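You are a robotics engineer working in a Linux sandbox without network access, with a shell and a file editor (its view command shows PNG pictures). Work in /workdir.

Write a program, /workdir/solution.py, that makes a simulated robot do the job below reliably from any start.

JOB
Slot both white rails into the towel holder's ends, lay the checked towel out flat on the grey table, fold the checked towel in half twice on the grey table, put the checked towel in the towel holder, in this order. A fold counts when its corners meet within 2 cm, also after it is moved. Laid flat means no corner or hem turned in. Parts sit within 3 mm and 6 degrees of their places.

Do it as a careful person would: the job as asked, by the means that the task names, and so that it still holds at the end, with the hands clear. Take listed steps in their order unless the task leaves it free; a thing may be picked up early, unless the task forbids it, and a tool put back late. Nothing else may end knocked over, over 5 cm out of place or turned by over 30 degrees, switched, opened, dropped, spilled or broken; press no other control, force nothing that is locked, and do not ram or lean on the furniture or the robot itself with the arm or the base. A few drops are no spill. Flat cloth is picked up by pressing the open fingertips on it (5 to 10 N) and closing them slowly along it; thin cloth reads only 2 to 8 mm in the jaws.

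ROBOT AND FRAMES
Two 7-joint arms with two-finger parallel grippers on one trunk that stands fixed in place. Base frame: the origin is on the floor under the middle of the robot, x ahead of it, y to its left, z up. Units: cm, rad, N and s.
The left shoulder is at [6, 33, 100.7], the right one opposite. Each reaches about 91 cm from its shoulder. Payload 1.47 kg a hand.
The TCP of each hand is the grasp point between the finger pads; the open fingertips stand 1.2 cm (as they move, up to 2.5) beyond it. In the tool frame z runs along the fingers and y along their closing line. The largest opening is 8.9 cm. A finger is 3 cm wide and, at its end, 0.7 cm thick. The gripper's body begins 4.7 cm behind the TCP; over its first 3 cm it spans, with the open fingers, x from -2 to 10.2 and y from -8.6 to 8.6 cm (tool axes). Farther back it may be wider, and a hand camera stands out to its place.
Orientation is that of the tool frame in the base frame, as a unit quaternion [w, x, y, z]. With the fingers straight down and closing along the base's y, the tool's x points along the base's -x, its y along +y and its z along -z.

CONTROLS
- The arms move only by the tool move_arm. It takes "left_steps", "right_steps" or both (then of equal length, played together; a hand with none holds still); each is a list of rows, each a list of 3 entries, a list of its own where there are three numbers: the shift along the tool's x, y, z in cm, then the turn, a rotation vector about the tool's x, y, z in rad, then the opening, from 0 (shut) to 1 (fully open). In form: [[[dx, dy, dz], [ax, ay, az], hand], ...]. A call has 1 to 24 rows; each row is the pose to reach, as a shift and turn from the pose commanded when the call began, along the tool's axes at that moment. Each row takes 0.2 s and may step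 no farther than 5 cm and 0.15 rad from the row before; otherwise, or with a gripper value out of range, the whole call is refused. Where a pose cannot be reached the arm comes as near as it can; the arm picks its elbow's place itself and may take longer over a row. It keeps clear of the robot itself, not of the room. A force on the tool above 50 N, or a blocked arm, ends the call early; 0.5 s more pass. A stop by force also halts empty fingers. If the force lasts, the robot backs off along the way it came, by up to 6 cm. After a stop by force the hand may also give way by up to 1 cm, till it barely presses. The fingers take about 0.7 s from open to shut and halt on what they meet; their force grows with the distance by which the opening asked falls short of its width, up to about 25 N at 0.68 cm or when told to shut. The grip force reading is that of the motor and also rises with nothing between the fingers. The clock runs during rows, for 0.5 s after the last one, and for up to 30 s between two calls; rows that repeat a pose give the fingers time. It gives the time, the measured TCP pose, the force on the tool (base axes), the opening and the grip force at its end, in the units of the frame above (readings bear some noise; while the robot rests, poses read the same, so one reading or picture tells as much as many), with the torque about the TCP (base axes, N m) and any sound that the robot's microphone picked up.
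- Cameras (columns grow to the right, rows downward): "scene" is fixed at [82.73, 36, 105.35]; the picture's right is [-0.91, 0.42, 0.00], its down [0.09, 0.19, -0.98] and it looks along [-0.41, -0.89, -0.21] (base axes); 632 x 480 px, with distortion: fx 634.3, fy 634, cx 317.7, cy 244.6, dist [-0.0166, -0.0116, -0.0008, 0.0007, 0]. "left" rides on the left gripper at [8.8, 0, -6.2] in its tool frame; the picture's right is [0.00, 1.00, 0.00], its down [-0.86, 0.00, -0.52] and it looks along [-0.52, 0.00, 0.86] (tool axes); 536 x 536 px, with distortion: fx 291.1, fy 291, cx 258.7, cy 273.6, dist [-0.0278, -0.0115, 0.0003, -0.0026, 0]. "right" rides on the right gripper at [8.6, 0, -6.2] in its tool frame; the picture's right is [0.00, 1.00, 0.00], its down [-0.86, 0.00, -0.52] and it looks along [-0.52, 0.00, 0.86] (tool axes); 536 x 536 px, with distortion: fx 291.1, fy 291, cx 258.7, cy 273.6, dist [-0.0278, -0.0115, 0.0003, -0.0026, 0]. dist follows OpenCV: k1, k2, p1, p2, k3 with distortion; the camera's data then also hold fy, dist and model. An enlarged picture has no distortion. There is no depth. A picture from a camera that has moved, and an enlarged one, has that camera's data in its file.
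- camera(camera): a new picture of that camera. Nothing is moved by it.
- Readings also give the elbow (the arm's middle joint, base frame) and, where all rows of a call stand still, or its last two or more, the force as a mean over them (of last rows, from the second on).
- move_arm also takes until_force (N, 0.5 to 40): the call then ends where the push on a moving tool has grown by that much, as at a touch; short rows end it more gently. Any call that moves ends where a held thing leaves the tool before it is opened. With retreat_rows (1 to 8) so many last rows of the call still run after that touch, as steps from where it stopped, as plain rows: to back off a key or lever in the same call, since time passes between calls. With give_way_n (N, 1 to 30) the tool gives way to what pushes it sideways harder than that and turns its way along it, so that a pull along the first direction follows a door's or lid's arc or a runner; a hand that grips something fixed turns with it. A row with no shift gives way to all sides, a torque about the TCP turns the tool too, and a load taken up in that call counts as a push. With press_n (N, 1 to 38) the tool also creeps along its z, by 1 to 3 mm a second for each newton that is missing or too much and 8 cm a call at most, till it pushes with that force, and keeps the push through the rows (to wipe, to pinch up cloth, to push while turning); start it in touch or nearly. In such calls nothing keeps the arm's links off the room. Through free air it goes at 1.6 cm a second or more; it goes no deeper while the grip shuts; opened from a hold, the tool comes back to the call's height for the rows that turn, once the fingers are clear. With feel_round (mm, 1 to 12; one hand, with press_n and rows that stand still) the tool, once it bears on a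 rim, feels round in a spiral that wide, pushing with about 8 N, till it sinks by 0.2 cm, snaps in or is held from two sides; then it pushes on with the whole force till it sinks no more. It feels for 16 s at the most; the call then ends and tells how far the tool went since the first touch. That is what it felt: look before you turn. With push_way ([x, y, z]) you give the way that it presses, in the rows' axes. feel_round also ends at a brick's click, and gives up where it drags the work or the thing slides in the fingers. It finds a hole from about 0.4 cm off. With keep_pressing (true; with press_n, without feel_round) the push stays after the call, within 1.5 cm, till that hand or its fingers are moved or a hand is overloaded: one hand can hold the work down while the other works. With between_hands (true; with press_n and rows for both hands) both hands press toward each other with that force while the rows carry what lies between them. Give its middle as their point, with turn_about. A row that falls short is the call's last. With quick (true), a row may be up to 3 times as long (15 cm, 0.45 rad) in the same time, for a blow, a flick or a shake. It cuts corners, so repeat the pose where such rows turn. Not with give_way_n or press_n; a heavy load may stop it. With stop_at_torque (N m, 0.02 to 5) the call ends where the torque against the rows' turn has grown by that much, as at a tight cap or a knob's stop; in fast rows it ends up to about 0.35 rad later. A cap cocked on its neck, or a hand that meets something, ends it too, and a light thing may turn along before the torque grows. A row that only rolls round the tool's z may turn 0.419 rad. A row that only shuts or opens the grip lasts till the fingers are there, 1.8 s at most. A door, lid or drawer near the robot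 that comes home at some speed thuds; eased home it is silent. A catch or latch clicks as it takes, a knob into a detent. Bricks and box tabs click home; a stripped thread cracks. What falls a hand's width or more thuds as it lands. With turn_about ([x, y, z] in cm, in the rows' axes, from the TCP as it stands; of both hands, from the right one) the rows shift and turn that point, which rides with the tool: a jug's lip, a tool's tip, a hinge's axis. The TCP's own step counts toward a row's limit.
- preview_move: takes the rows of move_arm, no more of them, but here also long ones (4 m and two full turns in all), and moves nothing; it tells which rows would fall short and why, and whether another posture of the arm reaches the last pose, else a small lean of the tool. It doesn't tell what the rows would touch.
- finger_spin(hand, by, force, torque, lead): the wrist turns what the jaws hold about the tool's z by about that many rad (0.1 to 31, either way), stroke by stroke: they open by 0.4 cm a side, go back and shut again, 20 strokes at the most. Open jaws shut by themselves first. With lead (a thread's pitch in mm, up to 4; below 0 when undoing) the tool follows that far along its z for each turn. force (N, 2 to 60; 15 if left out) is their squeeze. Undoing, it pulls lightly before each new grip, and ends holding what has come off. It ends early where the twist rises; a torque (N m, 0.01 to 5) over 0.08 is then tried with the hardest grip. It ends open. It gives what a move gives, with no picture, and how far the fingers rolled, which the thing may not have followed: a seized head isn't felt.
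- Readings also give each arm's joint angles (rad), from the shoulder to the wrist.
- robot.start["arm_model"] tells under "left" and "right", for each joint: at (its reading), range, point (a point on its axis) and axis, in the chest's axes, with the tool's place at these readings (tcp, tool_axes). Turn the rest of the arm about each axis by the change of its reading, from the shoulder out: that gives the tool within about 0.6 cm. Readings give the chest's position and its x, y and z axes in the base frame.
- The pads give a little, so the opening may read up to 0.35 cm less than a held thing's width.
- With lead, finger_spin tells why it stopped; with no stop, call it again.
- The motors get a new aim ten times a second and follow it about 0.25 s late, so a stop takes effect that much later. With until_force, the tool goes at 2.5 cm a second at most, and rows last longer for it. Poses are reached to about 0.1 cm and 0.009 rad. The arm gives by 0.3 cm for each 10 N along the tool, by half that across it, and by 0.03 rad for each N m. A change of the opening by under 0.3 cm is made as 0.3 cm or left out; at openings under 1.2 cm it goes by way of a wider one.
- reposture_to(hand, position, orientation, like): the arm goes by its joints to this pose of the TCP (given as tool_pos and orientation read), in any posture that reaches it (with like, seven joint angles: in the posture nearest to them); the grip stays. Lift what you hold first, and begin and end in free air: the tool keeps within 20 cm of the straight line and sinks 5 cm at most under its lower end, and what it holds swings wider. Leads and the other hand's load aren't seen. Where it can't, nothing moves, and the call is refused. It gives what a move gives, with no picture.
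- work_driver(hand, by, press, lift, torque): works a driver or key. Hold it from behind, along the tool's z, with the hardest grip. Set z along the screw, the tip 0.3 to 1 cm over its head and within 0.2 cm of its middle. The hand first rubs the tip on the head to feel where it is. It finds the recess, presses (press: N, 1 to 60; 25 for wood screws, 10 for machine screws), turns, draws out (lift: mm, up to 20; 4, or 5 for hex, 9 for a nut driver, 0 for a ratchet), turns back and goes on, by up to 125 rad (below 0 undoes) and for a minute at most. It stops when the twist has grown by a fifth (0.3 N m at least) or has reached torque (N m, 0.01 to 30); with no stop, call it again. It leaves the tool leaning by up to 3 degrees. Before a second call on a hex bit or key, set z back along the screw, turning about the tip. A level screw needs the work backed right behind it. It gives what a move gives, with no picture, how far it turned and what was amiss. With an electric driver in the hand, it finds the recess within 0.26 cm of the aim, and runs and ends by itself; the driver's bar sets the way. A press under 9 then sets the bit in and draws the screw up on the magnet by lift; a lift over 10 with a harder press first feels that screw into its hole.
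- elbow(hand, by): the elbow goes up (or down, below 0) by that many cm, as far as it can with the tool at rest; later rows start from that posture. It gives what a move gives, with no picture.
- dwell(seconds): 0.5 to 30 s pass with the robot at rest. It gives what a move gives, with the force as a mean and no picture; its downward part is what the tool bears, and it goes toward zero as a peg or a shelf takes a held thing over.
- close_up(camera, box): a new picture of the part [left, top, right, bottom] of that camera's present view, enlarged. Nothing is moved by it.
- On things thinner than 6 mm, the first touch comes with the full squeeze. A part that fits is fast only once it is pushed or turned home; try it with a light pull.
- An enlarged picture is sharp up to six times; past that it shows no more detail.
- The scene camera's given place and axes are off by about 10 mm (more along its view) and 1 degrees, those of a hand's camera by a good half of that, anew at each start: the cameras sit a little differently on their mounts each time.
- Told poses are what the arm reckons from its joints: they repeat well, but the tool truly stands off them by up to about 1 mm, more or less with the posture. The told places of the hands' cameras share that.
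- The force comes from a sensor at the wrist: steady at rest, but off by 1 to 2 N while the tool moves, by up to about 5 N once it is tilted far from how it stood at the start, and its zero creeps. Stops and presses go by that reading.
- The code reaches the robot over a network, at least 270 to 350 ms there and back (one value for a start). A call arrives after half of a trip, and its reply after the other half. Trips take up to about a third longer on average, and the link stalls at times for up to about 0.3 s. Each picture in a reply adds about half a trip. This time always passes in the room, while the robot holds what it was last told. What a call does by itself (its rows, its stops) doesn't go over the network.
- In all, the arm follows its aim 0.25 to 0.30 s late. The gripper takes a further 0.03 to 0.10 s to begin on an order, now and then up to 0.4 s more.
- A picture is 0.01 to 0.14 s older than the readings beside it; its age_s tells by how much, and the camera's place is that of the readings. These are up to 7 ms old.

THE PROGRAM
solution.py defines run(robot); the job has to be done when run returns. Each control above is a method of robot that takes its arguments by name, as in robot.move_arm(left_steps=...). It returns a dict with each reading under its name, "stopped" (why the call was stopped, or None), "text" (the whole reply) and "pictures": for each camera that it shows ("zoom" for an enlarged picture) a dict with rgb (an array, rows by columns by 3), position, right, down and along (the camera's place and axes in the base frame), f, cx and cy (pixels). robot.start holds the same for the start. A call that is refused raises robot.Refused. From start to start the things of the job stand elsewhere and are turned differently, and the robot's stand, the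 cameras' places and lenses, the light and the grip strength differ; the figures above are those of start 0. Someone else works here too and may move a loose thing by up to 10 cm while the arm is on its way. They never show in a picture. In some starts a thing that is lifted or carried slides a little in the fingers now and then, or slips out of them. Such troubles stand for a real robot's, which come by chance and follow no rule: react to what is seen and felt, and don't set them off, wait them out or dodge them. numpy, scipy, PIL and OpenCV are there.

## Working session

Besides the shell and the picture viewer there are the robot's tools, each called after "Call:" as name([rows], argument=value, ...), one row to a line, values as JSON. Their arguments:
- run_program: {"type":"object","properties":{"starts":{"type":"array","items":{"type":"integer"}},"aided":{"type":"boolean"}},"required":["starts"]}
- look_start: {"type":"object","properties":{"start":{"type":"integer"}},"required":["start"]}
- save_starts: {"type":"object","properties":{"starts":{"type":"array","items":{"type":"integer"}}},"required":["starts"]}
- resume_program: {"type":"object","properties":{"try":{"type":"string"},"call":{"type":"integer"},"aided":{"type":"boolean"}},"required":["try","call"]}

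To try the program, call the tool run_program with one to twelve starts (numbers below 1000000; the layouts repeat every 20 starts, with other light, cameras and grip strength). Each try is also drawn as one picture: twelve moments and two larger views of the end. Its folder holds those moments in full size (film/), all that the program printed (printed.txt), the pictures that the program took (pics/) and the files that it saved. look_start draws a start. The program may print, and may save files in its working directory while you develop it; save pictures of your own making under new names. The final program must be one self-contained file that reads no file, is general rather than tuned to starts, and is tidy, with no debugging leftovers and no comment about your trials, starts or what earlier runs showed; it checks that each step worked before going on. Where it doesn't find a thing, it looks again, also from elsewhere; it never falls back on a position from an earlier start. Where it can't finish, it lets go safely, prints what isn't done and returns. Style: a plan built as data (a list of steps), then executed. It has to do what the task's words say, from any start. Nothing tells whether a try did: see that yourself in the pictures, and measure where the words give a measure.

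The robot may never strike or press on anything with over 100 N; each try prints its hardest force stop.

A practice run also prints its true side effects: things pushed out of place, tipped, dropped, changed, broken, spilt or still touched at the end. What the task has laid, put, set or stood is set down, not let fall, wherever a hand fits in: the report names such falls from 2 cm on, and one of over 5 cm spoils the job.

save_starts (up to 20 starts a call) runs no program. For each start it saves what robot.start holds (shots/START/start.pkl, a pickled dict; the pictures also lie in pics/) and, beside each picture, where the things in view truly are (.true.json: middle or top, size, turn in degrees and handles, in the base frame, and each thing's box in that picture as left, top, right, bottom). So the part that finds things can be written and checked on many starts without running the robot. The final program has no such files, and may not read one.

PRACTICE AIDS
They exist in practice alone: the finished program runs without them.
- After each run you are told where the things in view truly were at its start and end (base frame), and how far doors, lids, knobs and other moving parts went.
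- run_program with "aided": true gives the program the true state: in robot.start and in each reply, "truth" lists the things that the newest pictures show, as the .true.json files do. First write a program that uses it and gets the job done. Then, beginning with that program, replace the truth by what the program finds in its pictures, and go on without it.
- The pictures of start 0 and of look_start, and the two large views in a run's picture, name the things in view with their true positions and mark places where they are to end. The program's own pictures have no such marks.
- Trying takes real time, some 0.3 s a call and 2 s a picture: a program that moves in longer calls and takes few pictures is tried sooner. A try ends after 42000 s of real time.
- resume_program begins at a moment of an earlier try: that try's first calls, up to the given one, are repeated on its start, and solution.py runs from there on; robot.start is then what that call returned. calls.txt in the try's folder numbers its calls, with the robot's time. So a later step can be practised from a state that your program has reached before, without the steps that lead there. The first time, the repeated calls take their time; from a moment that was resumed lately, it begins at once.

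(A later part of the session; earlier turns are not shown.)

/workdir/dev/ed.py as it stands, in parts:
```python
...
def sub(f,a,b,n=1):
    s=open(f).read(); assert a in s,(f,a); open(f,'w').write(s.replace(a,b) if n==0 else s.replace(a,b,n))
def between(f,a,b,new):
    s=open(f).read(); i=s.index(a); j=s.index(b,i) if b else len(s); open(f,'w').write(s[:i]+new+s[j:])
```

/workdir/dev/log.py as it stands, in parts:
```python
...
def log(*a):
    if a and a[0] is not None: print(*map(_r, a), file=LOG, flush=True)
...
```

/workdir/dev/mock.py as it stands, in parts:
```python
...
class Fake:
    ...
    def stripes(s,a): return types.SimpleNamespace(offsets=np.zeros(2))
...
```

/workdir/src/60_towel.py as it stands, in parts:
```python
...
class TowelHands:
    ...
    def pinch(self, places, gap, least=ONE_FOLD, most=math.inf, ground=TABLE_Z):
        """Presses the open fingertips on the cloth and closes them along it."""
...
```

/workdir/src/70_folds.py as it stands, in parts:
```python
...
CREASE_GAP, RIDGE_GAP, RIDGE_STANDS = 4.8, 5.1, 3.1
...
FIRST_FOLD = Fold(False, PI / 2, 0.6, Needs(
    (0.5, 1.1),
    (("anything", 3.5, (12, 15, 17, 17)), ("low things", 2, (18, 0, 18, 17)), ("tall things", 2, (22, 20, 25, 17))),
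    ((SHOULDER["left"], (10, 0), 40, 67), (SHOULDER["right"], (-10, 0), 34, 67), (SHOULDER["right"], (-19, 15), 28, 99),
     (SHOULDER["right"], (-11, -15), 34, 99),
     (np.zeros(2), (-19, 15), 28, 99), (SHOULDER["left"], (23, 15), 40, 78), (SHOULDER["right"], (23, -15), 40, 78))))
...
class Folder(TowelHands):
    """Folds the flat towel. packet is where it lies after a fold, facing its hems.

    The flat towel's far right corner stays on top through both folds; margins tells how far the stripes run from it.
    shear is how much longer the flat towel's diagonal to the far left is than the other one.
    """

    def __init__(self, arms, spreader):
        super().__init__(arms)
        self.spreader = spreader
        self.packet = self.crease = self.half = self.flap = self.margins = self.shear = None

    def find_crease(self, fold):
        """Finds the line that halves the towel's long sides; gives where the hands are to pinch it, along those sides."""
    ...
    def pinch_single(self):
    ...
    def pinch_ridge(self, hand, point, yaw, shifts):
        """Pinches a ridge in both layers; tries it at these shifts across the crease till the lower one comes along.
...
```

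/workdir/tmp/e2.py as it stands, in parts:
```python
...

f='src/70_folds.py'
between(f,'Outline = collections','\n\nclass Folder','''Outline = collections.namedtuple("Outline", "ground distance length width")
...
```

```bash
cd /workdir; cat src/60_towel.py
```

```text
# ---------------------------------------------------------------- spreading the towel

SIDE = {"left": 1, "right": -1}
PRESS = 7.0
PINCH_GAP, PINCH_DEPTH, PINCH_INSET = 4.3, 4.1, 1.7
CORNER_DEPTH = {"left": 3.3, "right": PINCH_DEPTH}
HOVER_Z = TABLE_Z + 9
CORNER_DROP, HEM_DROP = 52.0, 47.0
CLOSEST_LOW, CLOSEST_HIGH, UPRIGHT_REACH = 22.0, 13.0, 70.5
EASY_TWIST, DRAG_HALF, BLUNT = 1.7, 14.0, 0.75
ONE_LAYER, ONE_FOLD, MANY_LAYERS = 0.09, 0.17, 0.65
CAMERAS_INWARD = {"left": PI / 2, "right": 3 * PI / 2}
Needs = collections.namedtuple("Needs", "turns zones spans")
LANE = Needs((-0.05, 0.55), (("anything", 5, (24, 24, 17, 17)), ("low things", 6, (24, 24, 17, 17)), ("tall things", 2, (9, 28, 19, 19))),
             ((SHOULDER["left"], (22, 12), 46, 74), (SHOULDER["right"], (22, -12), 46, 74)))


class TowelHands:
    """The ways in which the hands take cloth up and let it go. turns holds each hand's yaw against the way ahead."""

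    def __init__(self, arms):
        self.arms = arms
        self.turns = dict.fromkeys(HANDS, PI)

    def pair(self, spot, half, height, lean=0.0, gap=0.0):
        """Both hands side by side across a spot, their fingertips so high over the table.

        They lean ahead alike: by the given angle, or as far as the reach of either needs.
        """
        points, way = {hand: at_height(spot.at(0, SIDE[hand] * half), TABLE_Z + height) for hand in HANDS}, heading(spot.angle)
        needed = max(lean_to_reach(hand, points[hand] + [0, 0, 2.5], way=way) @ way for hand in HANDS)
        return {hand: fingertips_at(hand, points[hand], spot.angle + self.turns[hand], gap, max(lean, min(needed, 0.8)) * way)
                for hand in HANDS}

    def work_jaws(self, hands, gaps, rise=0.0, **options):
        """Takes the jaws through these openings; opening jaws keep their tips at one height."""
        start = {hand: (self.arms.pos(hand) + [0, 0, rise], self.arms.axes(hand)) for hand in hands}
        self.arms.play([{hand: (pos + axes[:, 2] * max(tip_length(gaps[0]) - tip_length(gap), 0), axes, gap)
                         for hand, (pos, axes) in start.items()} for gap in gaps], **options)

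    def descend(self, leg, ground=TABLE_Z):
        """Lowers the hands to the cloth; they stop where they meet something."""
        if not self.arms.go(leg, step=1.2, until_force=8) and max(self.arms.fingertips(hand)[2] for hand in leg) > ground + 3:
            self.raise_hands(leg)
            raise Missed("the fingers met something on their way to the towel")

    @staticmethod
    def over(places, z, gap):
        """The leg that has the fingertips at this height over their places, each a point and a yaw."""
        return {hand: fingertips_at(hand, at_height(point, z), yaw, gap) for hand, (point, yaw) in places.items()}

    def touch_down(self, places, gap, ground=TABLE_Z):
        self.arms.go(self.over(places, HOVER_Z, gap), rest=1)
        self.descend(self.over(places, TABLE_Z + 0.4, gap), ground)

    def pinch(self, places, gap, least=ONE_FOLD, most=math.inf, ground=TABLE_Z):
        """Presses the open fingertips on the cloth and closes them along it."""
        arms = self.arms
        self.touch_down(places, gap, ground)
        self.work_jaws(places, [gap, *np.linspace(gap, 1.4, 6), 0.0], press_n=PRESS)
        log("pinch", [(hand, arms.fingertips(hand), arms.width(hand), arms.force(hand)[2], arms.here(hand).lean) for hand in places])
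        if any(excess(arms.width(hand), least, most) for hand in places):
            self.unpinch(places, gap, HOVER_Z)
            raise Missed("a pinch caught too little cloth or too much")
        arms.holding |= set(places)

    def unpinch(self, hands, gap, z=HOVER_Z + 6):
        """Opens the jaws while they press, which draws the pinched ridge flat again, and lifts the hands."""
        self.arms.holding -= set(hands)
        self.work_jaws(hands, [0.0] * 3 + [*np.linspace(1.4, gap, 7), gap], press_n=PRESS)
        self.raise_hands(hands, z)

    def move(self, *legs, **options):
        """Moves with cloth in the jaws, and makes sure that it is still there."""
        whole_way = self.arms.go(*legs, **options)
        log("  moved", self.arms.readings["t"], [(hand, self.arms.fingertips(hand), self.arms.width(hand)) for hand in sorted(self.arms.holding)])
        if any(self.arms.width(hand) < 0.07 for hand in self.arms.holding):
            raise Slipped("the towel has left the jaws")
        return whole_way

    def release(self, hands):
        self.arms.holding -= set(hands)
        self.arms.go({hand: self.arms.shifted(hand, 0, PINCH_GAP) for hand in hands})
        self.raise_hands(hands)

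    def raise_hands(self, hands, z=HOVER_Z + 6):
        arms = self.arms
        arms.go({hand: arms.shifted(hand, np.array([0, 0, max(0.0, z - arms.fingertips(hand)[2])])) for hand in hands})

    def swing(self, stroke, rows=6):
        """Swings the hanging towel by this stroke and back, in so many rows, so that corners caught in its folds fall out."""
        start = {hand: (self.arms.pos(hand), self.arms.axes(hand)) for hand in self.arms.holding}
        self.arms.play([{hand: (pos + at_height(stroke * (1 - math.cos(phase)) / 2, 0), axes, 0.0) for hand, (pos, axes) in start.items()}
                        for phase in np.arange(1, 3 * rows + 1) * 2 * PI / rows], quick=True)
        self.arms.call("dwell", seconds=1.0)


class Spreader(TowelHands):
    """Finds the towel, opens it out and lays it flat.

    As long as they are known, hems is the way along which its hems lie, and top_corner a true corner that lies on top.
    """

    def __init__(self, arms, eye):
        super().__init__(arms)
        self.eye = eye
        self.holder = self.table = self.lane = self.where = self.cloth = self.half = self.hems = self.top_corner = None
        self.strung_out = self.hem_near = False

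    def survey(self, holder):
        """Finds the towel and the free part of the table, and chooses the lane in which it is to lie."""
        middle = np.array([52.0, holder.centre[1] + 40])
        views = [self.eye.look(middle + [0, aside], 55) for aside in (-10, 14)]
        self.holder, self.table = holder, Table(views, middle, holder)
        self.lane = next(self.table.spots(*LANE))
        self.where = self.lane.centre

    def follow(self, holder):
        """Surveys the table afresh if the holder has been moved."""
        if np.linalg.norm(holder.to_world(BOX_CORNERS * HOLDER_SIZE)[:, None] - self.holder.to_world(BOX_CORNERS * HOLDER_SIZE), axis=2).min(1).max() > 1.5:
            self.survey(holder)

    def observe(self, distance=46, z=CLOTH_Z):
        """The whole towel as seen from above; it is looked for all round where it was last."""
        self.arms.park(["left"])
        others = [self.lane.centre, self.holder.centre[:2], self.lane.at(-10, 25), self.lane.at(20), self.lane.at(-20)]
        for _ in range(8):
            try:
                view = self.eye.look(self.where, distance)
                cloth = Cloth(view, self.where, self.table.edge, z)
                dump("cloth", (view, self.where))
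            except Trouble:
                if not others:
                    raise
                self.where, distance = others.pop(0), 55
                continue
            self.where = cloth.centre
            if not len(cloth.cut_at):
                self.cloth = cloth
                log("cloth", cloth.centre, cloth.area, [round(c.flaw, 1) for c in cloth.corners()[:4]])
                return cloth
            self.where, distance = 0.8 * cloth.centre + 0.2 * cloth.cut_at.mean(0), min(distance + 5, 58)
        raise Trouble("the towel could not be brought into view")

    def glance(self, point, height):
        """The towel near a point, seen from the right while the left hand holds it."""
        self.arms.go({"right": fingertips_at("right", at_height(point + [0, -2], TABLE_Z + height), PI / 2, FULL_GAP)}, rest=1)
        view = self.eye.snap()
        dump("cloth", (view, point))
        truth()
        return Cloth(view, point, self.table.edge)

    def corner_grips(self, hand, corner, extra):
        """The ways to pinch a corner, each a cost, a point, a yaw and the turn that then points the cloth at the other hand.

        The jaws close along an edge, as the weave runs.
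        """
        lane, lead, other = self.lane, corner.inward, self.arms.here(HANDS[hand == "left"])
        if hand == "right":
            lead = max([lead, *corner.edges], key=lambda way: way @ (self.arms.fingertips("left")[:2] - corner.tip))
        for (along, across), half_turns in itertools.product((corner.edges, corner.edges[::-1]), (0, 1)):
            point = corner.tip + (CORNER_DEPTH[hand] + extra / 2) * along + (PINCH_INSET + extra) * across
            yaw = nearest_turn(angle_of(along) - PI / 2 + half_turns * PI, easy_yaw(hand, point), 2 * PI)
            aim = fingertips_at(hand, at_height(point, TABLE_Z), yaw, PINCH_GAP)
            tight = 1 - self.table.room(Spot(point, yaw).border(10.5, 4, 7.5, 7.5), "tall things").min()
            far = stretch(hand, aim.pos, orientation(yaw, aim.lean)) - WRIST_RANGE
            crowded = 12 - math.dist(point - LENS[0] * heading(yaw), other.pos[:2] - LENS[0] * heading(other.yaw))
            easy = easy_yaw(hand, lane.at(-8, SIDE[hand] * 14))
            wanted = nearest_turn(yaw + lane.angle - SIDE[hand] * PI / 2 - angle_of(lead), easy if hand == "left" else yaw, 2 * PI)
            held = np.clip(wanted, easy - EASY_TWIST, easy + EASY_TWIST)
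            yield (0.15 * (yaw - easy_yaw(hand, point))**2 + 12 * abs(aim.lean @ along) +
                   1.5 * aim.lean @ aim.lean + max(tight, 0) + max(far, 0) + max(crowded, 0) / 3 + max(2 - self.table.room(point), 0) +
                   abs(wanted - held) + 0.3 * abs(along @ lead)), point, yaw, held - lane.angle

    def pinch_corner(self, hand, find_corners, complaint):
        """Pinches the handiest corner that is found, and gives it. After a miss it looks again, tries another way and asks less of the grip."""
        tried = []
        for extra, least, most in ((0.0, ONE_FOLD, MANY_LAYERS), (0.0, ONE_LAYER, MANY_LAYERS), (1.2, ONE_LAYER, math.inf)):
            ways = [(2 * corner.flaw + cost + sum(4 * math.cos(yaw - old_yaw)**2 + 1 for old, old_yaw in tried if math.dist(old, point) < 7),
                     corner, point, yaw, turn)
                    for corner in find_corners() for cost, point, yaw, turn in self.corner_grips(hand, corner, extra)]
            if not ways:
                raise Trouble(complaint)
            cost, corner, point, yaw, self.turns[hand] = min(ways, key=lambda way: way[0])
            log("grip", hand, cost, point, yaw, self.turns[hand])
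            with contextlib.suppress(Missed, OutOfReach):
                self.pinch({hand: (point, yaw)}, PINCH_GAP, least, most)
                return corner
            self.raise_hands([hand])
            tried.append((point, yaw))
        raise Trouble("the towel's corner cannot be pinched")

    def tips(self, hand, point, height):
        return {hand: fingertips_at(hand, at_height(point, TABLE_Z + height), self.lane.angle + self.turns[hand], 0.0)}

    def abreast(self, ahead, half, height):
        return self.pair(self.lane.moved(ahead), half, height)

    def distances(self, spot, half):
        """How far the hands would be from their shoulders, on either side of a spot."""
        return [np.linalg.norm(spot.at(0, SIDE[hand] * half) - SHOULDER[hand][:2]) for hand in HANDS]

    def nearest(self, ahead, half, least):
        """The place along the lane, no nearer than ahead, that keeps both hands so far from their shoulders."""
        while min(self.distances(self.lane.moved(ahead), half)) < least:
            ahead += 1
        return ahead

    def fetch(self, cloth):
        """Brings a towel that lies in or by the holder back to the lane, if possible by a corner."""
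        arms, top = self.arms, self.top_corner
        points, depth = cloth.chart.points[cloth.mask], ndimage.distance_transform_edt(cloth.mask)[cloth.mask] * cloth.chart.cell
        to_rim = abs((abs(self.holder.to_local(at_height(points, TABLE_Z))[:, :2]) - [SLOT_OFFSET - 2, HOLDER_SIZE[1] / 2]).max(1))
        if top:
            merit = 3 * np.minimum(to_rim, 3.8) - np.linalg.norm(points - top.tip - [PINCH_INSET + 0.3, PINCH_DEPTH] @ top.edges, axis=1)
        else:
            merit = np.minimum(to_rim, 8) + np.minimum(depth, 4)
        point, self.hems, self.top_corner = points[np.argmax(merit)], None, None
        self.pinch({"right": (point, closing_yaw("right", point, heading(self.holder.angle)))}, PINCH_GAP if top else 6.0, ground=RIM_Z)
        self.turns["right"] = PI
        self.move({"right": arms.shifted("right", at_height((cloth.centre - point) / 2, 48))}, self.tips("right", self.lane.at(-5, -5), 55), step=3)
        self.put_down()

    def heap_corners(self):
        """The corners of the towel as it lies. If it has been strung out, the end that hung lowest is a true one."""
        cloth = self.observe()
        if self.top_corner and cloth.gap_to(self.top_corner.tip) > 3:
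            self.top_corner = None
        if (abs(self.holder.to_local(at_height(cloth.centre, TABLE_Z))[:2]) < HOLDER_SIZE[:2] / 2 + 6).all():
            self.fetch(cloth)
            cloth = self.observe()
        self.arms.park(["right"])
        if self.top_corner:
            return [self.top_corner]
        corners, tail = cloth.corners(), cloth.tip_toward(-heading(self.lane.angle))
        return corners + [replace(tail, flaw=min(tail.flaw, 0.4) if self.strung_out else 9.0)]

    def take_corner(self):
        """Takes a corner with the left hand, and notes whether its hem will hang on the robot's side of the diagonal."""
        edges = self.pinch_corner("left", self.heap_corners, "no corner of the towel is in sight").edges
        self.hem_near = self.hems is not None and abs(edges[0] @ self.hems) > abs(edges[1] @ self.hems)
        log("hem near", self.hem_near, self.hems)
        self.strung_out, self.hems, self.top_corner = False, None, None

    def swing_by_corner(self, hand):
        middle = self.lane.at(-6)
        stroke = 24 * SIDE[hand] * left_of(outward(hand, middle))
        self.move({hand: self.arms.shifted(hand, np.array([0, 0, 12]))}, self.tips(hand, middle - stroke / 2, CORNER_DROP + 5), step=3, rest=1)
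        self.swing(stroke)

    def take_diagonal(self):
        """Hangs the towel from the left hand, brushes its lowest corner along the table and takes that with the right."""
        line = Spot(self.lane.at(-9, -3), self.lane.angle + 1.1).moved(26)
        self.swing_by_corner("left")
        self.move(self.tips("left", line.at(-39), CORNER_DROP + 4), step=2.5, rest=3)
        self.move(self.tips("left", line.at(-37), CORNER_DROP), self.tips("left", line.at(-21), CORNER_DROP - 6),
                  self.tips("left", line.centre, 28), step=2.5)

        def tail():
            corner = self.glance(line.at(-28), 22).tip_toward(-heading(line.angle))
            log("tail", corner.tip, corner.flaw, np.linalg.norm(corner.tip - line.centre))
            return [corner] if math.dist(corner.tip, line.centre) > 22 else []

        self.pinch_corner("right", tail, "the towel does not hang from a corner")

    def tauten(self, spot):
        """Draws the hands apart till the cloth between them pulls; gives half of a span that is just short of that."""
        self.move({"right": self.arms.shifted("right", np.array([0, 0, 8]))}, self.pair(spot, 11.3, 32), step=3)
        self.move(self.pair(spot, 26, 32), step=0.5, until_force=4)
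        span = np.linalg.norm(self.arms.fingertips("left") - self.arms.fingertips("right"))
        log("taut", span, self.arms.force("left"), self.arms.force("right"))
        return span / 2 - 0.5

    def lay_flaps(self, spot, way):
        """Lays the two corners that hang between the hands on the table, and frees the right hand.

        They point ahead (way 1) or back (-1), so that the one that ends the left hand's hem lies on top.
        """
        line = spot.moved(0, self.half - 24.5)
        self.move(self.pair(line.moved(8), self.half, 37), step=2.5, rest=1)
        truth('scene')
        self.swing(-9 * heading(line.angle), 4)
        self.move(self.pair(line.moved(16 * way), self.half, 33), step=2, rest=2)
        truth('scene')
        self.move(*[self.pair(line.moved(ahead * way), self.half, height) for ahead, height in ((-5, 22), (-16, 11))], step=2.5)
        with contextlib.suppress(OutOfReach):
            self.move({**self.tips("left", spot.at(-15 * way, 24), 12 - way), **self.tips("right", spot.at(-17 * way, -11), 2)}, step=2.5)
        self.release(["right"])

    def take_hem(self):
        """Stretches the diagonal, and then trades the right hand's corner for the one next to the left hand's.

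        If only the other corner lies open, the left hand lets go, so that the work can start afresh from that one.
        """
        spot, way = self.lane.moved(self.nearest(-21, 11, CLOSEST_LOW) + 17), -1 if self.hem_near else 1

        def next_corner():
            corners = self.glance(spot.at(2 * way, 3), 30).corners()
            log("flaps", [(np.round(spot.locate(c.tip), 1), c.flaw) for c in corners[:5]])
            found = [corner for corner in corners if corner.flaw < 4 and math.dist(spot.locate(corner.tip) * np.array([0.7, 1]), (way, 9)) < 8.5]
            if not found and corners and corners[0].flaw < 1:
                self.move({"left": self.arms.shifted("left", [0, 0, TABLE_Z + 2 - self.arms.fingertips("left")[2]])}, step=2)
                self.release(["left"])
                self.hems = heading(spot.angle + 0.6 * way)
            return found

        self.half = self.tauten(spot.moved(-2))
        if self.half > TOWEL_WIDTH / 2:
            self.lay_flaps(spot, way)
            self.pinch_corner("right", next_corner, "no corner lies next to the held one")
            self.half = self.tauten(spot.moved(-2))
        if excess(self.half, TOWEL_WIDTH / 2 - 7, TOWEL_WIDTH / 2):
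            raise Trouble("the corners in hand do not end one hem")

    def hang(self):
        """Lifts the towel clear by both hands and swings it out."""
        self.move(self.abreast(self.nearest(-24, self.half, CLOSEST_LOW) + 14, self.half, HEM_DROP + 2), step=3, rest=1)
        self.swing(-14 * heading(self.lane.angle))

    def lay_back(self):
        """Lays the towel down toward the robot, so that its free hem lies open; the rest piles up at the lane's near end."""
        half, lane = self.half, self.lane
        self.hang()
        start = self.farthest(half, 73)
        run = min(start - 20 - self.nearest(-26, half, CLOSEST_LOW), 36)
        path = [(start - 20, 38), (start - 20 - run, 38 - run), (start - 20 - run + min(36 - run, 6), 2)]
        self.move(self.abreast(start, half, HEM_DROP), step=2.5, rest=3)
        truth('scene')
        self.move(*[self.abreast(ahead, half, height) for ahead, height in path], step=2.5)
        self.release(HANDS)
        self.where, self.hems = lane.at(start - 17 - run / 2), left_of(heading(lane.angle))

    def drag(self, spot, half, distance):
        """Presses the closed fingertips on the cloth beside a spot, and draws it so far ahead."""
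        def over(ahead, height, wider=0):
            return self.pair(spot.moved(ahead), half + wider, height)

        self.turns = dict(CAMERAS_INWARD)
        self.arms.go(over(-5, 20, 3), over(0, 7), rest=1)
        self.descend(over(0, 0.4))
        self.arms.go(*[over(ahead, 0.1) for ahead in [0, 0, *np.linspace(0, distance, min(8 + round(abs(distance)), 22))]], press_n=PRESS)
        log("dragged", [(hand, self.arms.fingertips(hand), self.arms.force(hand), self.arms.here(hand).lean) for hand in HANDS])
        self.raise_hands(HANDS)
        self.where = self.where + distance * heading(spot.angle)

    def farthest(self, half, reach):
        """The last place along the lane that keeps both hands within this reach of their shoulders."""
        return max(ahead for ahead in range(-20, 27) if max(self.distances(self.lane.moved(ahead), half)) < reach)

    def lay_away(self, aside):
        """Lays the towel down away from the robot, and undoes the pinches by opening the jaws while they press.

        aside is how far the middle between the hands lies to the left of the towel's.
        """
        def at(ahead, height, lean=0.0):
            return self.pair(self.lane.moved(ahead, aside), self.half, height, lean)

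        start = self.nearest(-33, self.half, CLOSEST_HIGH)
        end = min(self.farthest(self.half, UPRIGHT_REACH - 2), max(start + 47, 15))
        self.move(at(start, 45), step=2, rest=3)
        self.move(at(start + 2, 42), at(start + 14, 36.5), at(end - 1, 3.2, 0.6), step=2.5)
        self.move(at(end - 1.6, 0.6, 0.6), at(end, 0.5, 0.45), at(end, 0.4), step=0.8)
        truth('scene')
        self.unpinch(HANDS, PINCH_GAP + 0.5)
        self.where = self.lane.at(end - 19)

    def inset(self, cloth, hem, hand):
        """How far from the towel's side a hand pinches the hem: farther in if that corner is turned in or lies by something."""
        corner = hem.moved(0, SIDE[hand] * TOWEL_WIDTH / 2)
        for inset in PINCH_INSET + np.array([0, 2.7, 4.7])[int(cloth.gap_to(corner.centre) > 1.2):]:
            if self.table.room(corner.moved(-PINCH_DEPTH, -SIDE[hand] * inset).border(4, 4, 1.5, 1.5), "low things").min() > 0.9:
                break
        return inset

    def take_far_hem(self):
        """Lifts the towel by its far hem; gives how far the middle between the hands lies to the left of the hem's.

        A hem beyond the upright hands' reach is drawn nearer first.
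        """
        for _ in range(4):
            hem = self.cloth.hem_toward(heading(self.lane.angle))
            if hem is None:
                raise Trouble("the towel's far hem does not lie open")
            insets = {hand: self.inset(self.cloth, hem, hand) for hand in HANDS}
            aside = (insets["right"] - insets["left"]) / 2
            spot, half = hem.moved(-PINCH_DEPTH, aside), (TOWEL_WIDTH - sum(insets.values())) / 2
            self.half, self.turns = half - 0.2, dict(CAMERAS_INWARD)
            beyond = max(self.distances(spot, half)) - UPRIGHT_REACH
            log("relay", hem.centre, hem.angle, insets, beyond)
            if beyond > 0:
                self.drag(hem.moved(-15), DRAG_HALF - 1.5, -1.1 * beyond - 3)
            else:
                self.arms.go(self.pair(spot.moved(-5), half + 2, 20, gap=PINCH_GAP))
                with contextlib.suppress(Missed):
                    self.pinch({hand: (spot.at(0, SIDE[hand] * half), spot.angle + self.turns[hand]) for hand in HANDS}, PINCH_GAP)
                    self.move(self.pair(spot.moved(-5), self.half, 12), step=3)
                    return aside
            self.observe()
        raise Trouble("the towel's far hem cannot be pinched")

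    def relay(self):
        """Takes the towel by its far hem and lays it out."""
        aside = self.take_far_hem()
        self.hang()
        self.lay_away(aside)

    def turn_over(self):
        """Lays the towel down on its other face, so that what was tucked under comes to lie on top."""
        log("turn over")
        self.take_far_hem()
        self.lay_back()

    def far_hem(self):
        """The middle of the laid towel's far hem, facing outward, and how far a part of that hem lags behind."""
        cloth = self.cloth
        right, left = sorted(sorted(cloth.quadrangle()[0], key=lambda corner: self.lane.locate(corner)[0])[2:],
                             key=lambda corner: self.lane.locate(corner)[1])
        hem = Spot((left + right) / 2, angle_of(left - right) - PI / 2)
        right, *between, left = (cloth.outline[np.argsort(np.linalg.norm(cloth.outline - hem.at(0, aside), axis=1))[:20]].mean(0)
                                 for aside in np.linspace(-DRAG_HALF, DRAG_HALF, 9))
        hem = Spot((left + right) / 2, angle_of(left - right) - PI / 2)
        if math.cos(hem.angle - self.lane.angle) < 0.9:
            raise Missed("the towel lies askew")
        log("far hem", hem.centre, hem.angle, np.linalg.norm(left - right), [hem.locate(point)[0] for point in between])
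        return hem, -min(hem.locate(point)[0] for point in between)

    def smooth(self):
        """Draws the towel straight, and to the middle of the lane, by the very edge of its far hem."""
        hem = self.far_hem()[0]
        slack = TOWEL_LENGTH - side_lengths(self.cloth.quadrangle()[0])[::2].min()
        short = TOWEL_LENGTH / 2 - self.lane.locate(hem.centre)[0]
        log("smooth", slack, short)
        self.drag(hem.moved(-0.8), DRAG_HALF, np.clip(max(short, slack + 2), 3, 16))

    def uncurl(self):
        """If a part of the far hem stands up, draws the towel back, so that it falls over outward."""
        hem, lag = self.far_hem()
        if lag > 0.55:
            self.drag(hem.moved(-15), DRAG_HALF - 1.5, -4.5)
        else:
            self.smooth()

    def flick(self, spot, run):
        """Passes a fingertip outward closely over a corner, which lays over a tip that stands or lies on top, and presses that down."""
        def cost(hand, yaw):
            room = self.table.room(Spot(spot.centre, yaw).border(10.5, 4, 7.5, 7.5), "tall things").min()
            return (excess(math.dist(spot.centre, SHOULDER[hand][:2]), 30, UPRIGHT_REACH - 5) + max(1 - room, 0) +
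                    abs(nearest_turn(yaw - easy_yaw(hand, spot.centre), 0, 2 * PI)))

        hand, yaw = min(itertools.product(HANDS, (spot.angle + PI / 2, spot.angle - PI / 2)), key=lambda way: cost(*way))

        def over(ahead, height):
            return {hand: fingertips_at(hand, at_height(spot.at(ahead), TABLE_Z + height), yaw, 0.0)}

        self.arms.park([HANDS[hand == "left"]])
        with contextlib.suppress(OutOfReach):
            self.arms.go(over(-run, 15), over(-run, 5))
            self.descend(over(-run, 0.7))
            log("flick", hand, spot.centre, run, self.arms.fingertips(hand), self.arms.here(hand).lean)
            self.arms.go(over(-0.6, 0.7), step=0.6, until_force=5)
            self.descend(over(-0.4, 0.05))
        self.raise_hands([hand])

    def turn_out_corners(self):
        """Strokes flat those corners of the laid towel that look blunt."""
        corners = self.cloth.quadrangle()[0]
        for corner, before, after in zip(corners, np.roll(corners, 1, 0), np.roll(corners, -1, 0)):
            gap = self.cloth.gap_to(corner)
            if BLUNT - 0.1 < gap < 5:
                self.flick(Spot(corner, angle_of(unit(corner - before) + unit(corner - after))), 2.5 + 2 * gap)

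    def is_flat(self):
        corners, stray = self.observe().quadrangle()
        truth()
        log("flat?", side_lengths(corners), stray, [self.cloth.gap_to(corner) for corner in corners], corners.ravel())
        return stray < BLUNT and (abs(side_lengths(corners) - [TOWEL_LENGTH + 0.15, TOWEL_WIDTH] * 2) < [0.65, 0.9] * 2).all()

    def lay_flat(self):
        """Lays the towel down and smooths it, again and again, till it is seen to be flat."""
        remedies = ([self.relay, self.uncurl, self.smooth, self.turn_out_corners, self.turn_over] * 3)[:-1]
        while not self.is_flat():
            if not remedies:
                raise Trouble("the towel does not come to lie flat")
            with contextlib.suppress(Missed):
                remedies.pop(0)()

    def string_out(self, hand):
        """Lays the towel that hangs from this hand along the lane, so that its lowest end lies open."""
        start = self.nearest(-27, 0, CLOSEST_LOW)
        end = max(ahead for ahead in range(-20, 21) if np.linalg.norm(self.lane.at(ahead) - SHOULDER[hand][:2]) < 82)
        self.swing_by_corner(hand)
        self.move(self.tips(hand, self.lane.at(start), CORNER_DROP + 4), step=2.5, rest=3)
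        self.move(*[self.tips(hand, self.lane.at(ahead), height)
                    for ahead, height in ((start + 2, CORNER_DROP), (start + 18, CORNER_DROP - 7), (end, 2.5))], step=2.5)
        self.strung_out = True

    def put_down(self):
        """Frees the hands. If one still holds the towel, it first strings it out in the lane."""
        arms = self.arms
        keepers = [hand for hand in HANDS if hand in arms.holding and arms.width(hand) > 0.07][:1]
        arms.holding = set(keepers)
        others = [hand for hand in HANDS if hand not in keepers]
        self.release(others)
        arms.park(others)
        self.where, self.top_corner, self.turns = self.lane.centre, None, dict.fromkeys(HANDS, PI)
        for hand in keepers:
            with contextlib.suppress(Slipped, OutOfReach):
                self.string_out(hand)
            self.release([hand])
        arms.park(keepers)
```

```bash
cd /workdir; sed -n 1,175p tmp/src_ctx25/70_folds.py | sed -n '40,160p'; echo -------; diff tmp/src_ctx25/80_stow.py src/80_stow.py
```

```text
CORNER_PLAY = 2.2


class Folder(TowelHands):
    """Folds the flat towel. packet is where it lies after a fold, facing along the crease to the left."""

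    def __init__(self, arms, spreader):
        super().__init__(arms)
        self.spreader = spreader
        self.packet = self.crease = self.half = self.flap = None

    def find_crease(self, fold):
        """Finds the line that halves the towel's long sides; gives where the hands are to pinch it, along those sides."""
        corners = self.spreader.cloth.quadrangle()[0]
        ends, sides = (corners[[0, 2]] + corners[[1, 3]]) / 2, corners[[0, 3]] - corners[[1, 2]]
        left, right = HEM_INSET, CLOSED_INSET if fold.double else HEM_INSET
        ahead = self.packet.angle - PI if fold.double else self.spreader.lane.angle
        self.crease = Spot(ends.mean(0), nearest_turn(angle_of(ends[1] - ends[0]) - PI / 2, ahead)).moved(0, (right - left) / 2)
        self.half = (np.linalg.norm(ends[1] - ends[0]) - left - right) / 2
        self.flap = np.linalg.norm(sides, axis=1).mean() / 2
        self.turns = dict.fromkeys(HANDS, fold.turn + nearest_turn(angle_of(sides.sum(0)) - self.crease.angle, 0))
        log("crease", self.crease.centre, math.degrees(self.crease.angle), "skew", 1000 * (self.turns["left"] - fold.turn))
        self.arms.go(self.pair(self.crease, self.half + 4, 21, gap=CREASE_GAP))
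        return {hand: (self.crease.at(0, SIDE[hand] * self.half), self.crease.angle + self.turns[hand]) for hand in HANDS}

    def pinch_single(self):
        self.pinch(self.find_crease(FIRST_FOLD), CREASE_GAP)
        truth('scene')

    def pinch_ridge(self, hand, place):
        """Pinches a ridge in both layers, and lifts it a little to feel that the lower one comes along.

        The fingers press only till the ridge stands, since they would pin the lower layer down.
        """
        places = {hand: place}
        for gap in RIDGE_GAPS:
            self.touch_down(places, gap)
            self.work_jaws(places, [gap, *np.linspace(gap, RIDGE_STANDS, 5)], press_n=PRESS)
            log(shot(hand, 'p1'))
            self.work_jaws(places, [RIDGE_STANDS] * 3 + [2.2, 0.0], rise=0.8)
            log("pinch", [(hand, self.arms.fingertips(hand), self.arms.width(hand), self.arms.force(hand)[2])])
            self.arms.go(self.over(places, TABLE_Z + 2.2, 0.0), step=1, rest=1)
            log("lifted", self.arms.width(hand))
            log(shot(hand, 'lifted'))
            if not excess(self.arms.width(hand), *TWO_LAYERS):
                self.arms.holding.add(hand)
                return
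            self.flatten_ridge(places)
        raise Missed("the jaws do not catch the lower layer")

    def flatten_ridge(self, places):
        self.arms.go(self.over(places, TABLE_Z + 0.4, 0.0), step=1.4)
        self.unpinch(places, CREASE_GAP, HOVER_Z)

    def pinch_double(self):
        """Raises a ridge from the edge where the layers are joined, and then pinches it at the hems."""
        places = self.find_crease(SECOND_FOLD)
        self.pinch_ridge("right", places["right"])
        span = 2 * self.half - 3
        lifted = self.crease.at(0, span - math.sqrt(span**2 - RIDGE_LIFT**2) - self.half)
        self.move(self.over({"right": (lifted, places["right"][1])}, TABLE_Z + 0.3 + RIDGE_LIFT, 0.0), step=1.4)
        try:
            self.pinch_ridge("left", places["left"])
        except Missed:
            self.flatten_ridge({"right": places["right"]})
            raise
        truth('scene')

    def fold_path(self, fold, landing, lean):
        """The legs that carry the hanging towel to a landing, brush it down there, jerk it straight and leave it.

        The jerk takes up the slack that friction would leave in the outer layers. Each stage of the last three
        is a way ahead of where the crease is to lie, a height and a lean.
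        """
        crease, drop, low = self.crease, self.flap - 1.2, min(lean, LOW_LEAN)
        end = landing.moved(-drop / 2)
        start = end.moved(drop + BRUSH + 3)
        carry = [self.pair(Spot(crease.centre + share * (start.centre - crease.centre), crease.angle + share * (start.angle - crease.angle)),
                           self.half, drop + 4) for share in np.linspace(0, 1, 5)] + [self.pair(start, self.half, drop + 4, lean)]
        jerk = [(3.5, 2, low), (1.5, 1.2, low), (0.5, 1, low), (0, 0.8, low)]
        if fold.double:
            brush = [(drop + BRUSH + 2, drop + 1.2, lean)]
            jerk[:0] = [(drop + 2, drop - 5, lean), (9.5, 4, (lean + low) / 2), (7.5, 1.5, low), (7.5, 1.5, low),
                        (10, 2.3, low), (13, 3, low), (13, 3, low)]
        else:
            brush = [(drop + BRUSH + 2, drop - 0.2, lean), (drop + 2, drop - 3.5, lean), (9, 3.5, (lean + low) / 2),
                     (7.5, 1.5, low), (13, 3, low)]
        leave = [(-RETREAT * math.sin(low), 0.35 + RETREAT * math.cos(low), low), (4, 19, low)]
        return carry, *([self.pair(end.moved(ahead), self.half, height, leant, gap) for ahead, height, leant in part]
                        for part, gap in ((brush, 0.0), (jerk, 0.0), (leave, 1.5)))

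    def choose_landing(self, fold):
        """The best place for the folded towel that the arms can follow it to, and the lean that they manage there."""
        landings = list(self.spreader.table.spots(*fold.landing))
        for k, less in sorted(itertools.product(range(len(landings)), range(4)), key=lambda way: way[0] + 5 * way[1]):
            way = landings[k], fold.lean * (1 - 0.15 * less)
            if self.arms.can_go(*itertools.chain(*self.fold_path(fold, *way))):
                return way
        return landings[0], 0.3

    def fold(self, fold):
        """Lifts the pinched crease and lays the towel down."""
        landing, lean = self.choose_landing(fold)
        log("landing", landing.centre, math.degrees(landing.angle), lean)
        carry, brush, jerk, leave = self.fold_path(fold, landing, lean)
        self.move(carry[0], step=2.5)
        truth('scene')
        if fold.double and min(self.arms.width(hand) for hand in HANDS) < TWO_LAYERS[0]:
            raise Slipped("the lower layer has left the jaws")
        self.move(*carry[1:], step=2, rest=3)
        self.move(*brush, step=2)
        log("hover", [self.arms.readings[hand + "_joint angles"] for hand in HANDS])
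        truth('scene')
        self.arms.dash(jerk)
        log("laid", [self.arms.readings[hand + "_joint angles"] for hand in HANDS])
        truth('scene')
        self.spreader.where, self.packet = landing.centre, Spot(landing.centre, landing.angle + PI / 2)
        self.arms.holding.clear()
        self.arms.go({hand: self.arms.shifted(hand, 0, 1.5) for hand in HANDS})
        with contextlib.suppress(Trouble):
            self.arms.go(leave[0], step=1)
-------
```

```bash
cd /workdir; sed -n 1,12p tmp/src_ctx25/70_folds.py; ls tmp/src_ctx*; grep -n "def tow" -A14 runs/094_start319/solution.py; grep -n "^TOW_\|^TAIL_\|^SCOOP" runs/094_start319/solution.py
```

```text
# ---------------------------------------------------------------- folding the towel

CREASE_GAP, RIDGE_GAPS, RIDGE_STANDS = 4.8, (5.1, 5.7, 6.5), 3.1
HEM_INSET, CLOSED_INSET = 1.8, 1.0
RIDGE_LIFT = 4.0
TWO_LAYERS = (0.325, 1.0)
BRUSH, LOW_LEAN, RETREAT = 11.0, 0.75, 2.8


@dataclass
class Fold:
    """How a fold is made: the hands pinch the crease at both ends, lift it and lay it down toward the robot.
00_head.py
10_arms.py
20_view.py
30_holder.py
40_rails.py
50_cloth.py
60_towel.py
70_folds.py
80_stow.py
90_plan.py
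2039:    def tow(self):
2040-        """The hand's places on the way, each with a height and a lean."""
2041-        end = self.home.moved(SCOOP_DEPTH - PACKET_LENGTH / 2)
2042-        return ([(self.tail(1).moved(-3), TOW_HEIGHT, TOW_LEAN)] +
2043-                [(self.tail(share).moved(share - 1 - TOW_LENGTH), TOW_HEIGHT - 2 + 2 * share, TOW_LEAN) for share in np.linspace(1, 0, 6)] +
2044-                [(end.moved(0.3), 3.0, 0.0), (end.moved(-0.2), 1.5, 0.0)])
2045-
2046-
2047-class Stower(TowelHands):
2048-    """Tows the folded towel into the holder. Its loose end never hangs, so that its layers stay as they are.
2049-
2050-    Its spots face from the towel's closed edge, where all layers are joined, to that loose end.
2051-    """
2052-
2053-    def __init__(self, arms, folder, work):
--
2144:    def towing(self, spot, height, lean=0.0, gap=0.0):
2145-        return {"right": fingertips_at("right", at_height(spot.centre, TABLE_Z + height), spot.angle + self.turns["right"], gap,
2146-                                       lean * heading(spot.angle))}
2147-
2148-    def let_go(self, spot, height):
2149-        """Opens the jaws with the inner finger standing still, so that the gathered edge unrolls."""
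2150-        self.arms.holding.clear()
2151-        self.arms.go(self.towing(spot, height), *[self.towing(spot.moved(-gap / 2), height, gap=gap) for gap in np.linspace(1.3, 4.8, 6)], rest=2)
2152-        self.raise_hands(["right"])
2153-
2154:    def tow(self):
2155-        grip, path = self.folder.packet.moved(SCOOP_DEPTH - PACKET_LENGTH / 2), self.route.tow()
2156-        self.move(self.towing(grip.moved(-0.3), 3), self.towing(grip.moved(-3), TOW_HEIGHT, TOW_LEAN), step=1.5, rest=1)
2157-        truth('scene')
2158-        self.move(*[self.towing(*place) for place in path[:2]], step=1.5)
2159-        truth('scene')
2160-        self.move(*[self.towing(*place) for place in path[2:]], step=1.4, rest=1)
2161-        log("stow force", self.arms.force("right"))
2162-        truth('scene')
2163-        self.let_go(*path[-1][:2])
2164-        self.spreader.where, self.folder.packet = self.route.home.centre, self.route.home
2165-
2166-    def check(self):
2167-        """Sees that the towel lies inside the holder, still folded."""
2168-        self.folder.check(STOWED)
2006:SCOOP_DEPTH, SCOOP_OUTSIDE, FOUR_LAYERS = 4.4, 1.5, (0.36, 1.05)
2007:TOW_HEIGHT, TOW_LEAN, TOW_LENGTH = 9.0, -0.15, 12.0
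2008:TAIL_HOME, TAIL_RADIUS = 7.6, 8.0
```

```bash
cd /workdir; mkdir -p tmp/src_ctx26; cp src/* tmp/src_ctx26/; cat > tmp/e1.py <<'EOF'
from ed import *
f='src/70_folds.py'
sub(f,'''    shear is how much longer the flat towel's diagonal to the far left is than the other one.
''','')
sub(f,"self.flap = self.margins = self.shear = None","self.flap = self.margins = None")
between(f,"    def pinch_single(self):","    def pinch_ridge(",'''    def pinch_single(self):
        places = self.find_crease(FIRST_FOLD)
        self.margins = self.spreader.cloth.stripes(self.crease.angle).offsets
        log("margins", self.margins)
        self.pinch(places, CREASE_GAP)

''')
EOF
cat dev/ed.py
```

```text
import os
os.chdir('/workdir')
def sub(f,a,b,n=1):
    s=open(f).read(); assert a in s,(f,a); open(f,'w').write(s.replace(a,b) if n==0 else s.replace(a,b,n))
def between(f,a,b,new):
    s=open(f).read(); i=s.index(a); j=s.index(b,i) if b else len(s); open(f,'w').write(s[:i]+new+s[j:])
```

```bash
cd /workdir; cat dev/log.py; cat dev/h30.py; cat dev/h9.py; cat dev/build.sh
```

```text
import pickle
LOG = open('log.txt', 'w')
np.set_printoptions(precision=2, suppress=True, linewidth=250, legacy='1.25')
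def _r(a): return round(a, 2) if isinstance(a, float) else [_r(b) for b in a] if isinstance(a, (list, tuple)) else a
def log(*a):
    if a and a[0] is not None: print(*map(_r, a), file=LOG, flush=True)
_N = [0]
_KINDS = (View, Body, Spot, Table, Chart, Corner)
def _plain(o):
    if isinstance(o, (list, tuple)): return [_plain(b) for b in o]
    if isinstance(o, _KINDS): return dict({k: _plain(v) for k, v in o.__dict__.items()}, _class=type(o).__name__)
    return o
def _unplain(o):
    if isinstance(o, list): return [_unplain(b) for b in o]
    if isinstance(o, dict) and '_class' in o:
        x = object.__new__(globals()[o['_class']]); x.__dict__.update({k: _unplain(v) for k, v in o.items() if k != '_class'}); return x
    return o
def dump(name, o):
    _N[0] += 1; pickle.dump(_plain(o), open(f'dump_{_N[0]:02d}_{name}.pkl', 'wb'))
_ARMS = []
_STATE = ['mount', 'holder', 'held', 'filled', 'table', 'lane', 'where', 'hems', 'hem_near', 'strung_out', 'trail', 'landing', 'packet', 'crease', 'half', 'flap', 'turns', 'way', 'margins', 'shear', 'top_corner']
def keep(*things): _ARMS[:] = things
def begin(step):
    t = _ARMS[0].readings['t']
    log('STEP', step.name, t)
    pickle.dump([{k: _plain(v) for k, v in x.__dict__.items() if k in _STATE} for x in _ARMS[1:]], open(f'state_{t:06.1f}.pkl', 'wb'))
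def restore(state):
    for x, d in zip(_ARMS[1:], state): x.__dict__.update({k: _unplain(v) for k, v in d.items()})
def truth(cam='right'):
    r = _ARMS[0].call('camera', camera=cam) if cam == 'scene' else _ARMS[0].readings
    t = [t for t in r.get('truth', []) if t['name'] == 'checked towel']
    if t:
        C = np.array(t[0]['own_corners'])
        log('   TRUTH', (C - [*C.mean(0)[:2], 74]).round(1).tolist(), C.mean(0)[:2], t[0]['lies_open'], t[0]['top_z'], 'pairs', np.array([np.linalg.norm(C[i] - C[j]) for i, j in ((0, 3), (1, 2), (0, 1), (3, 2), (0, 2), (1, 3))]).round(1))
        return C
_SCENE = []
def peek(point, w=60, tag=''):
    arms = _ARMS[0]
    if not _SCENE: _SCENE.append(View(arms.call('camera', camera='scene')['pictures']['scene'], np.zeros(6)))
    u, v = _SCENE[0].project(np.asarray(point, float)[None])[0]
    u, v = np.clip(u, w, 631 - w), np.clip(v, w * .75, 479 - w * .75)
    r = arms.call('close_up', camera='scene', box=[int(u - w), int(v - w * .75), int(u + w), int(v + w * .75)])
    log('peek', tag, r.get('t', arms.readings['t']))
def shot(hand, tag=''):
    _ARMS[0].call('close_up', camera=hand, box=[149, 197, 369, 417]); log('shot', tag, hand, _ARMS[0].readings['t'], _ARMS[0].fingertips(hand), _ARMS[0].width(hand))
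_begin = begin
_FOLDED = []
def begin(step):
    t = _ARMS[0].readings['t']
    again = 'a corner' in step.name or 'lay the towel flat' in step.name
    if 'fold it in half' in step.name: _FOLDED.append(t)
    if (_FOLDED and again) or (t > CAP and ('a corner' in step.name or 'rail' in step.name)): raise SystemError('time')
    _begin(step)
CAP = 620
def run(robot):
    arms = Arms(robot)
    try: print([s.name for s in execute(make_plan(arms), arms)])
    except SystemError: print('time cap')
_begin = begin
def begin(step):
    if _ARMS[0].readings['t'] > CAP and ('a corner' in step.name or 'rail' in step.name or 'flat' in step.name): raise SystemError('time')
    _begin(step)
CAP = 1150
def run(robot):
    arms = Arms(robot)
    try: print([s.name for s in execute(make_plan(arms), arms)])
    except SystemError: print('time cap')
#!/bin/bash
# build.sh [dev files appended] | final
cd /workdir
if [ "$1" == final ]; then cat src/*.py | grep -v -E '^\s*(log|dump|truth)\(' > solution.py; else cat src/*.py dev/log.py $@ > solution.py; fi
python3 -c "import ast;ast.parse(open('solution.py').read())"; date
```

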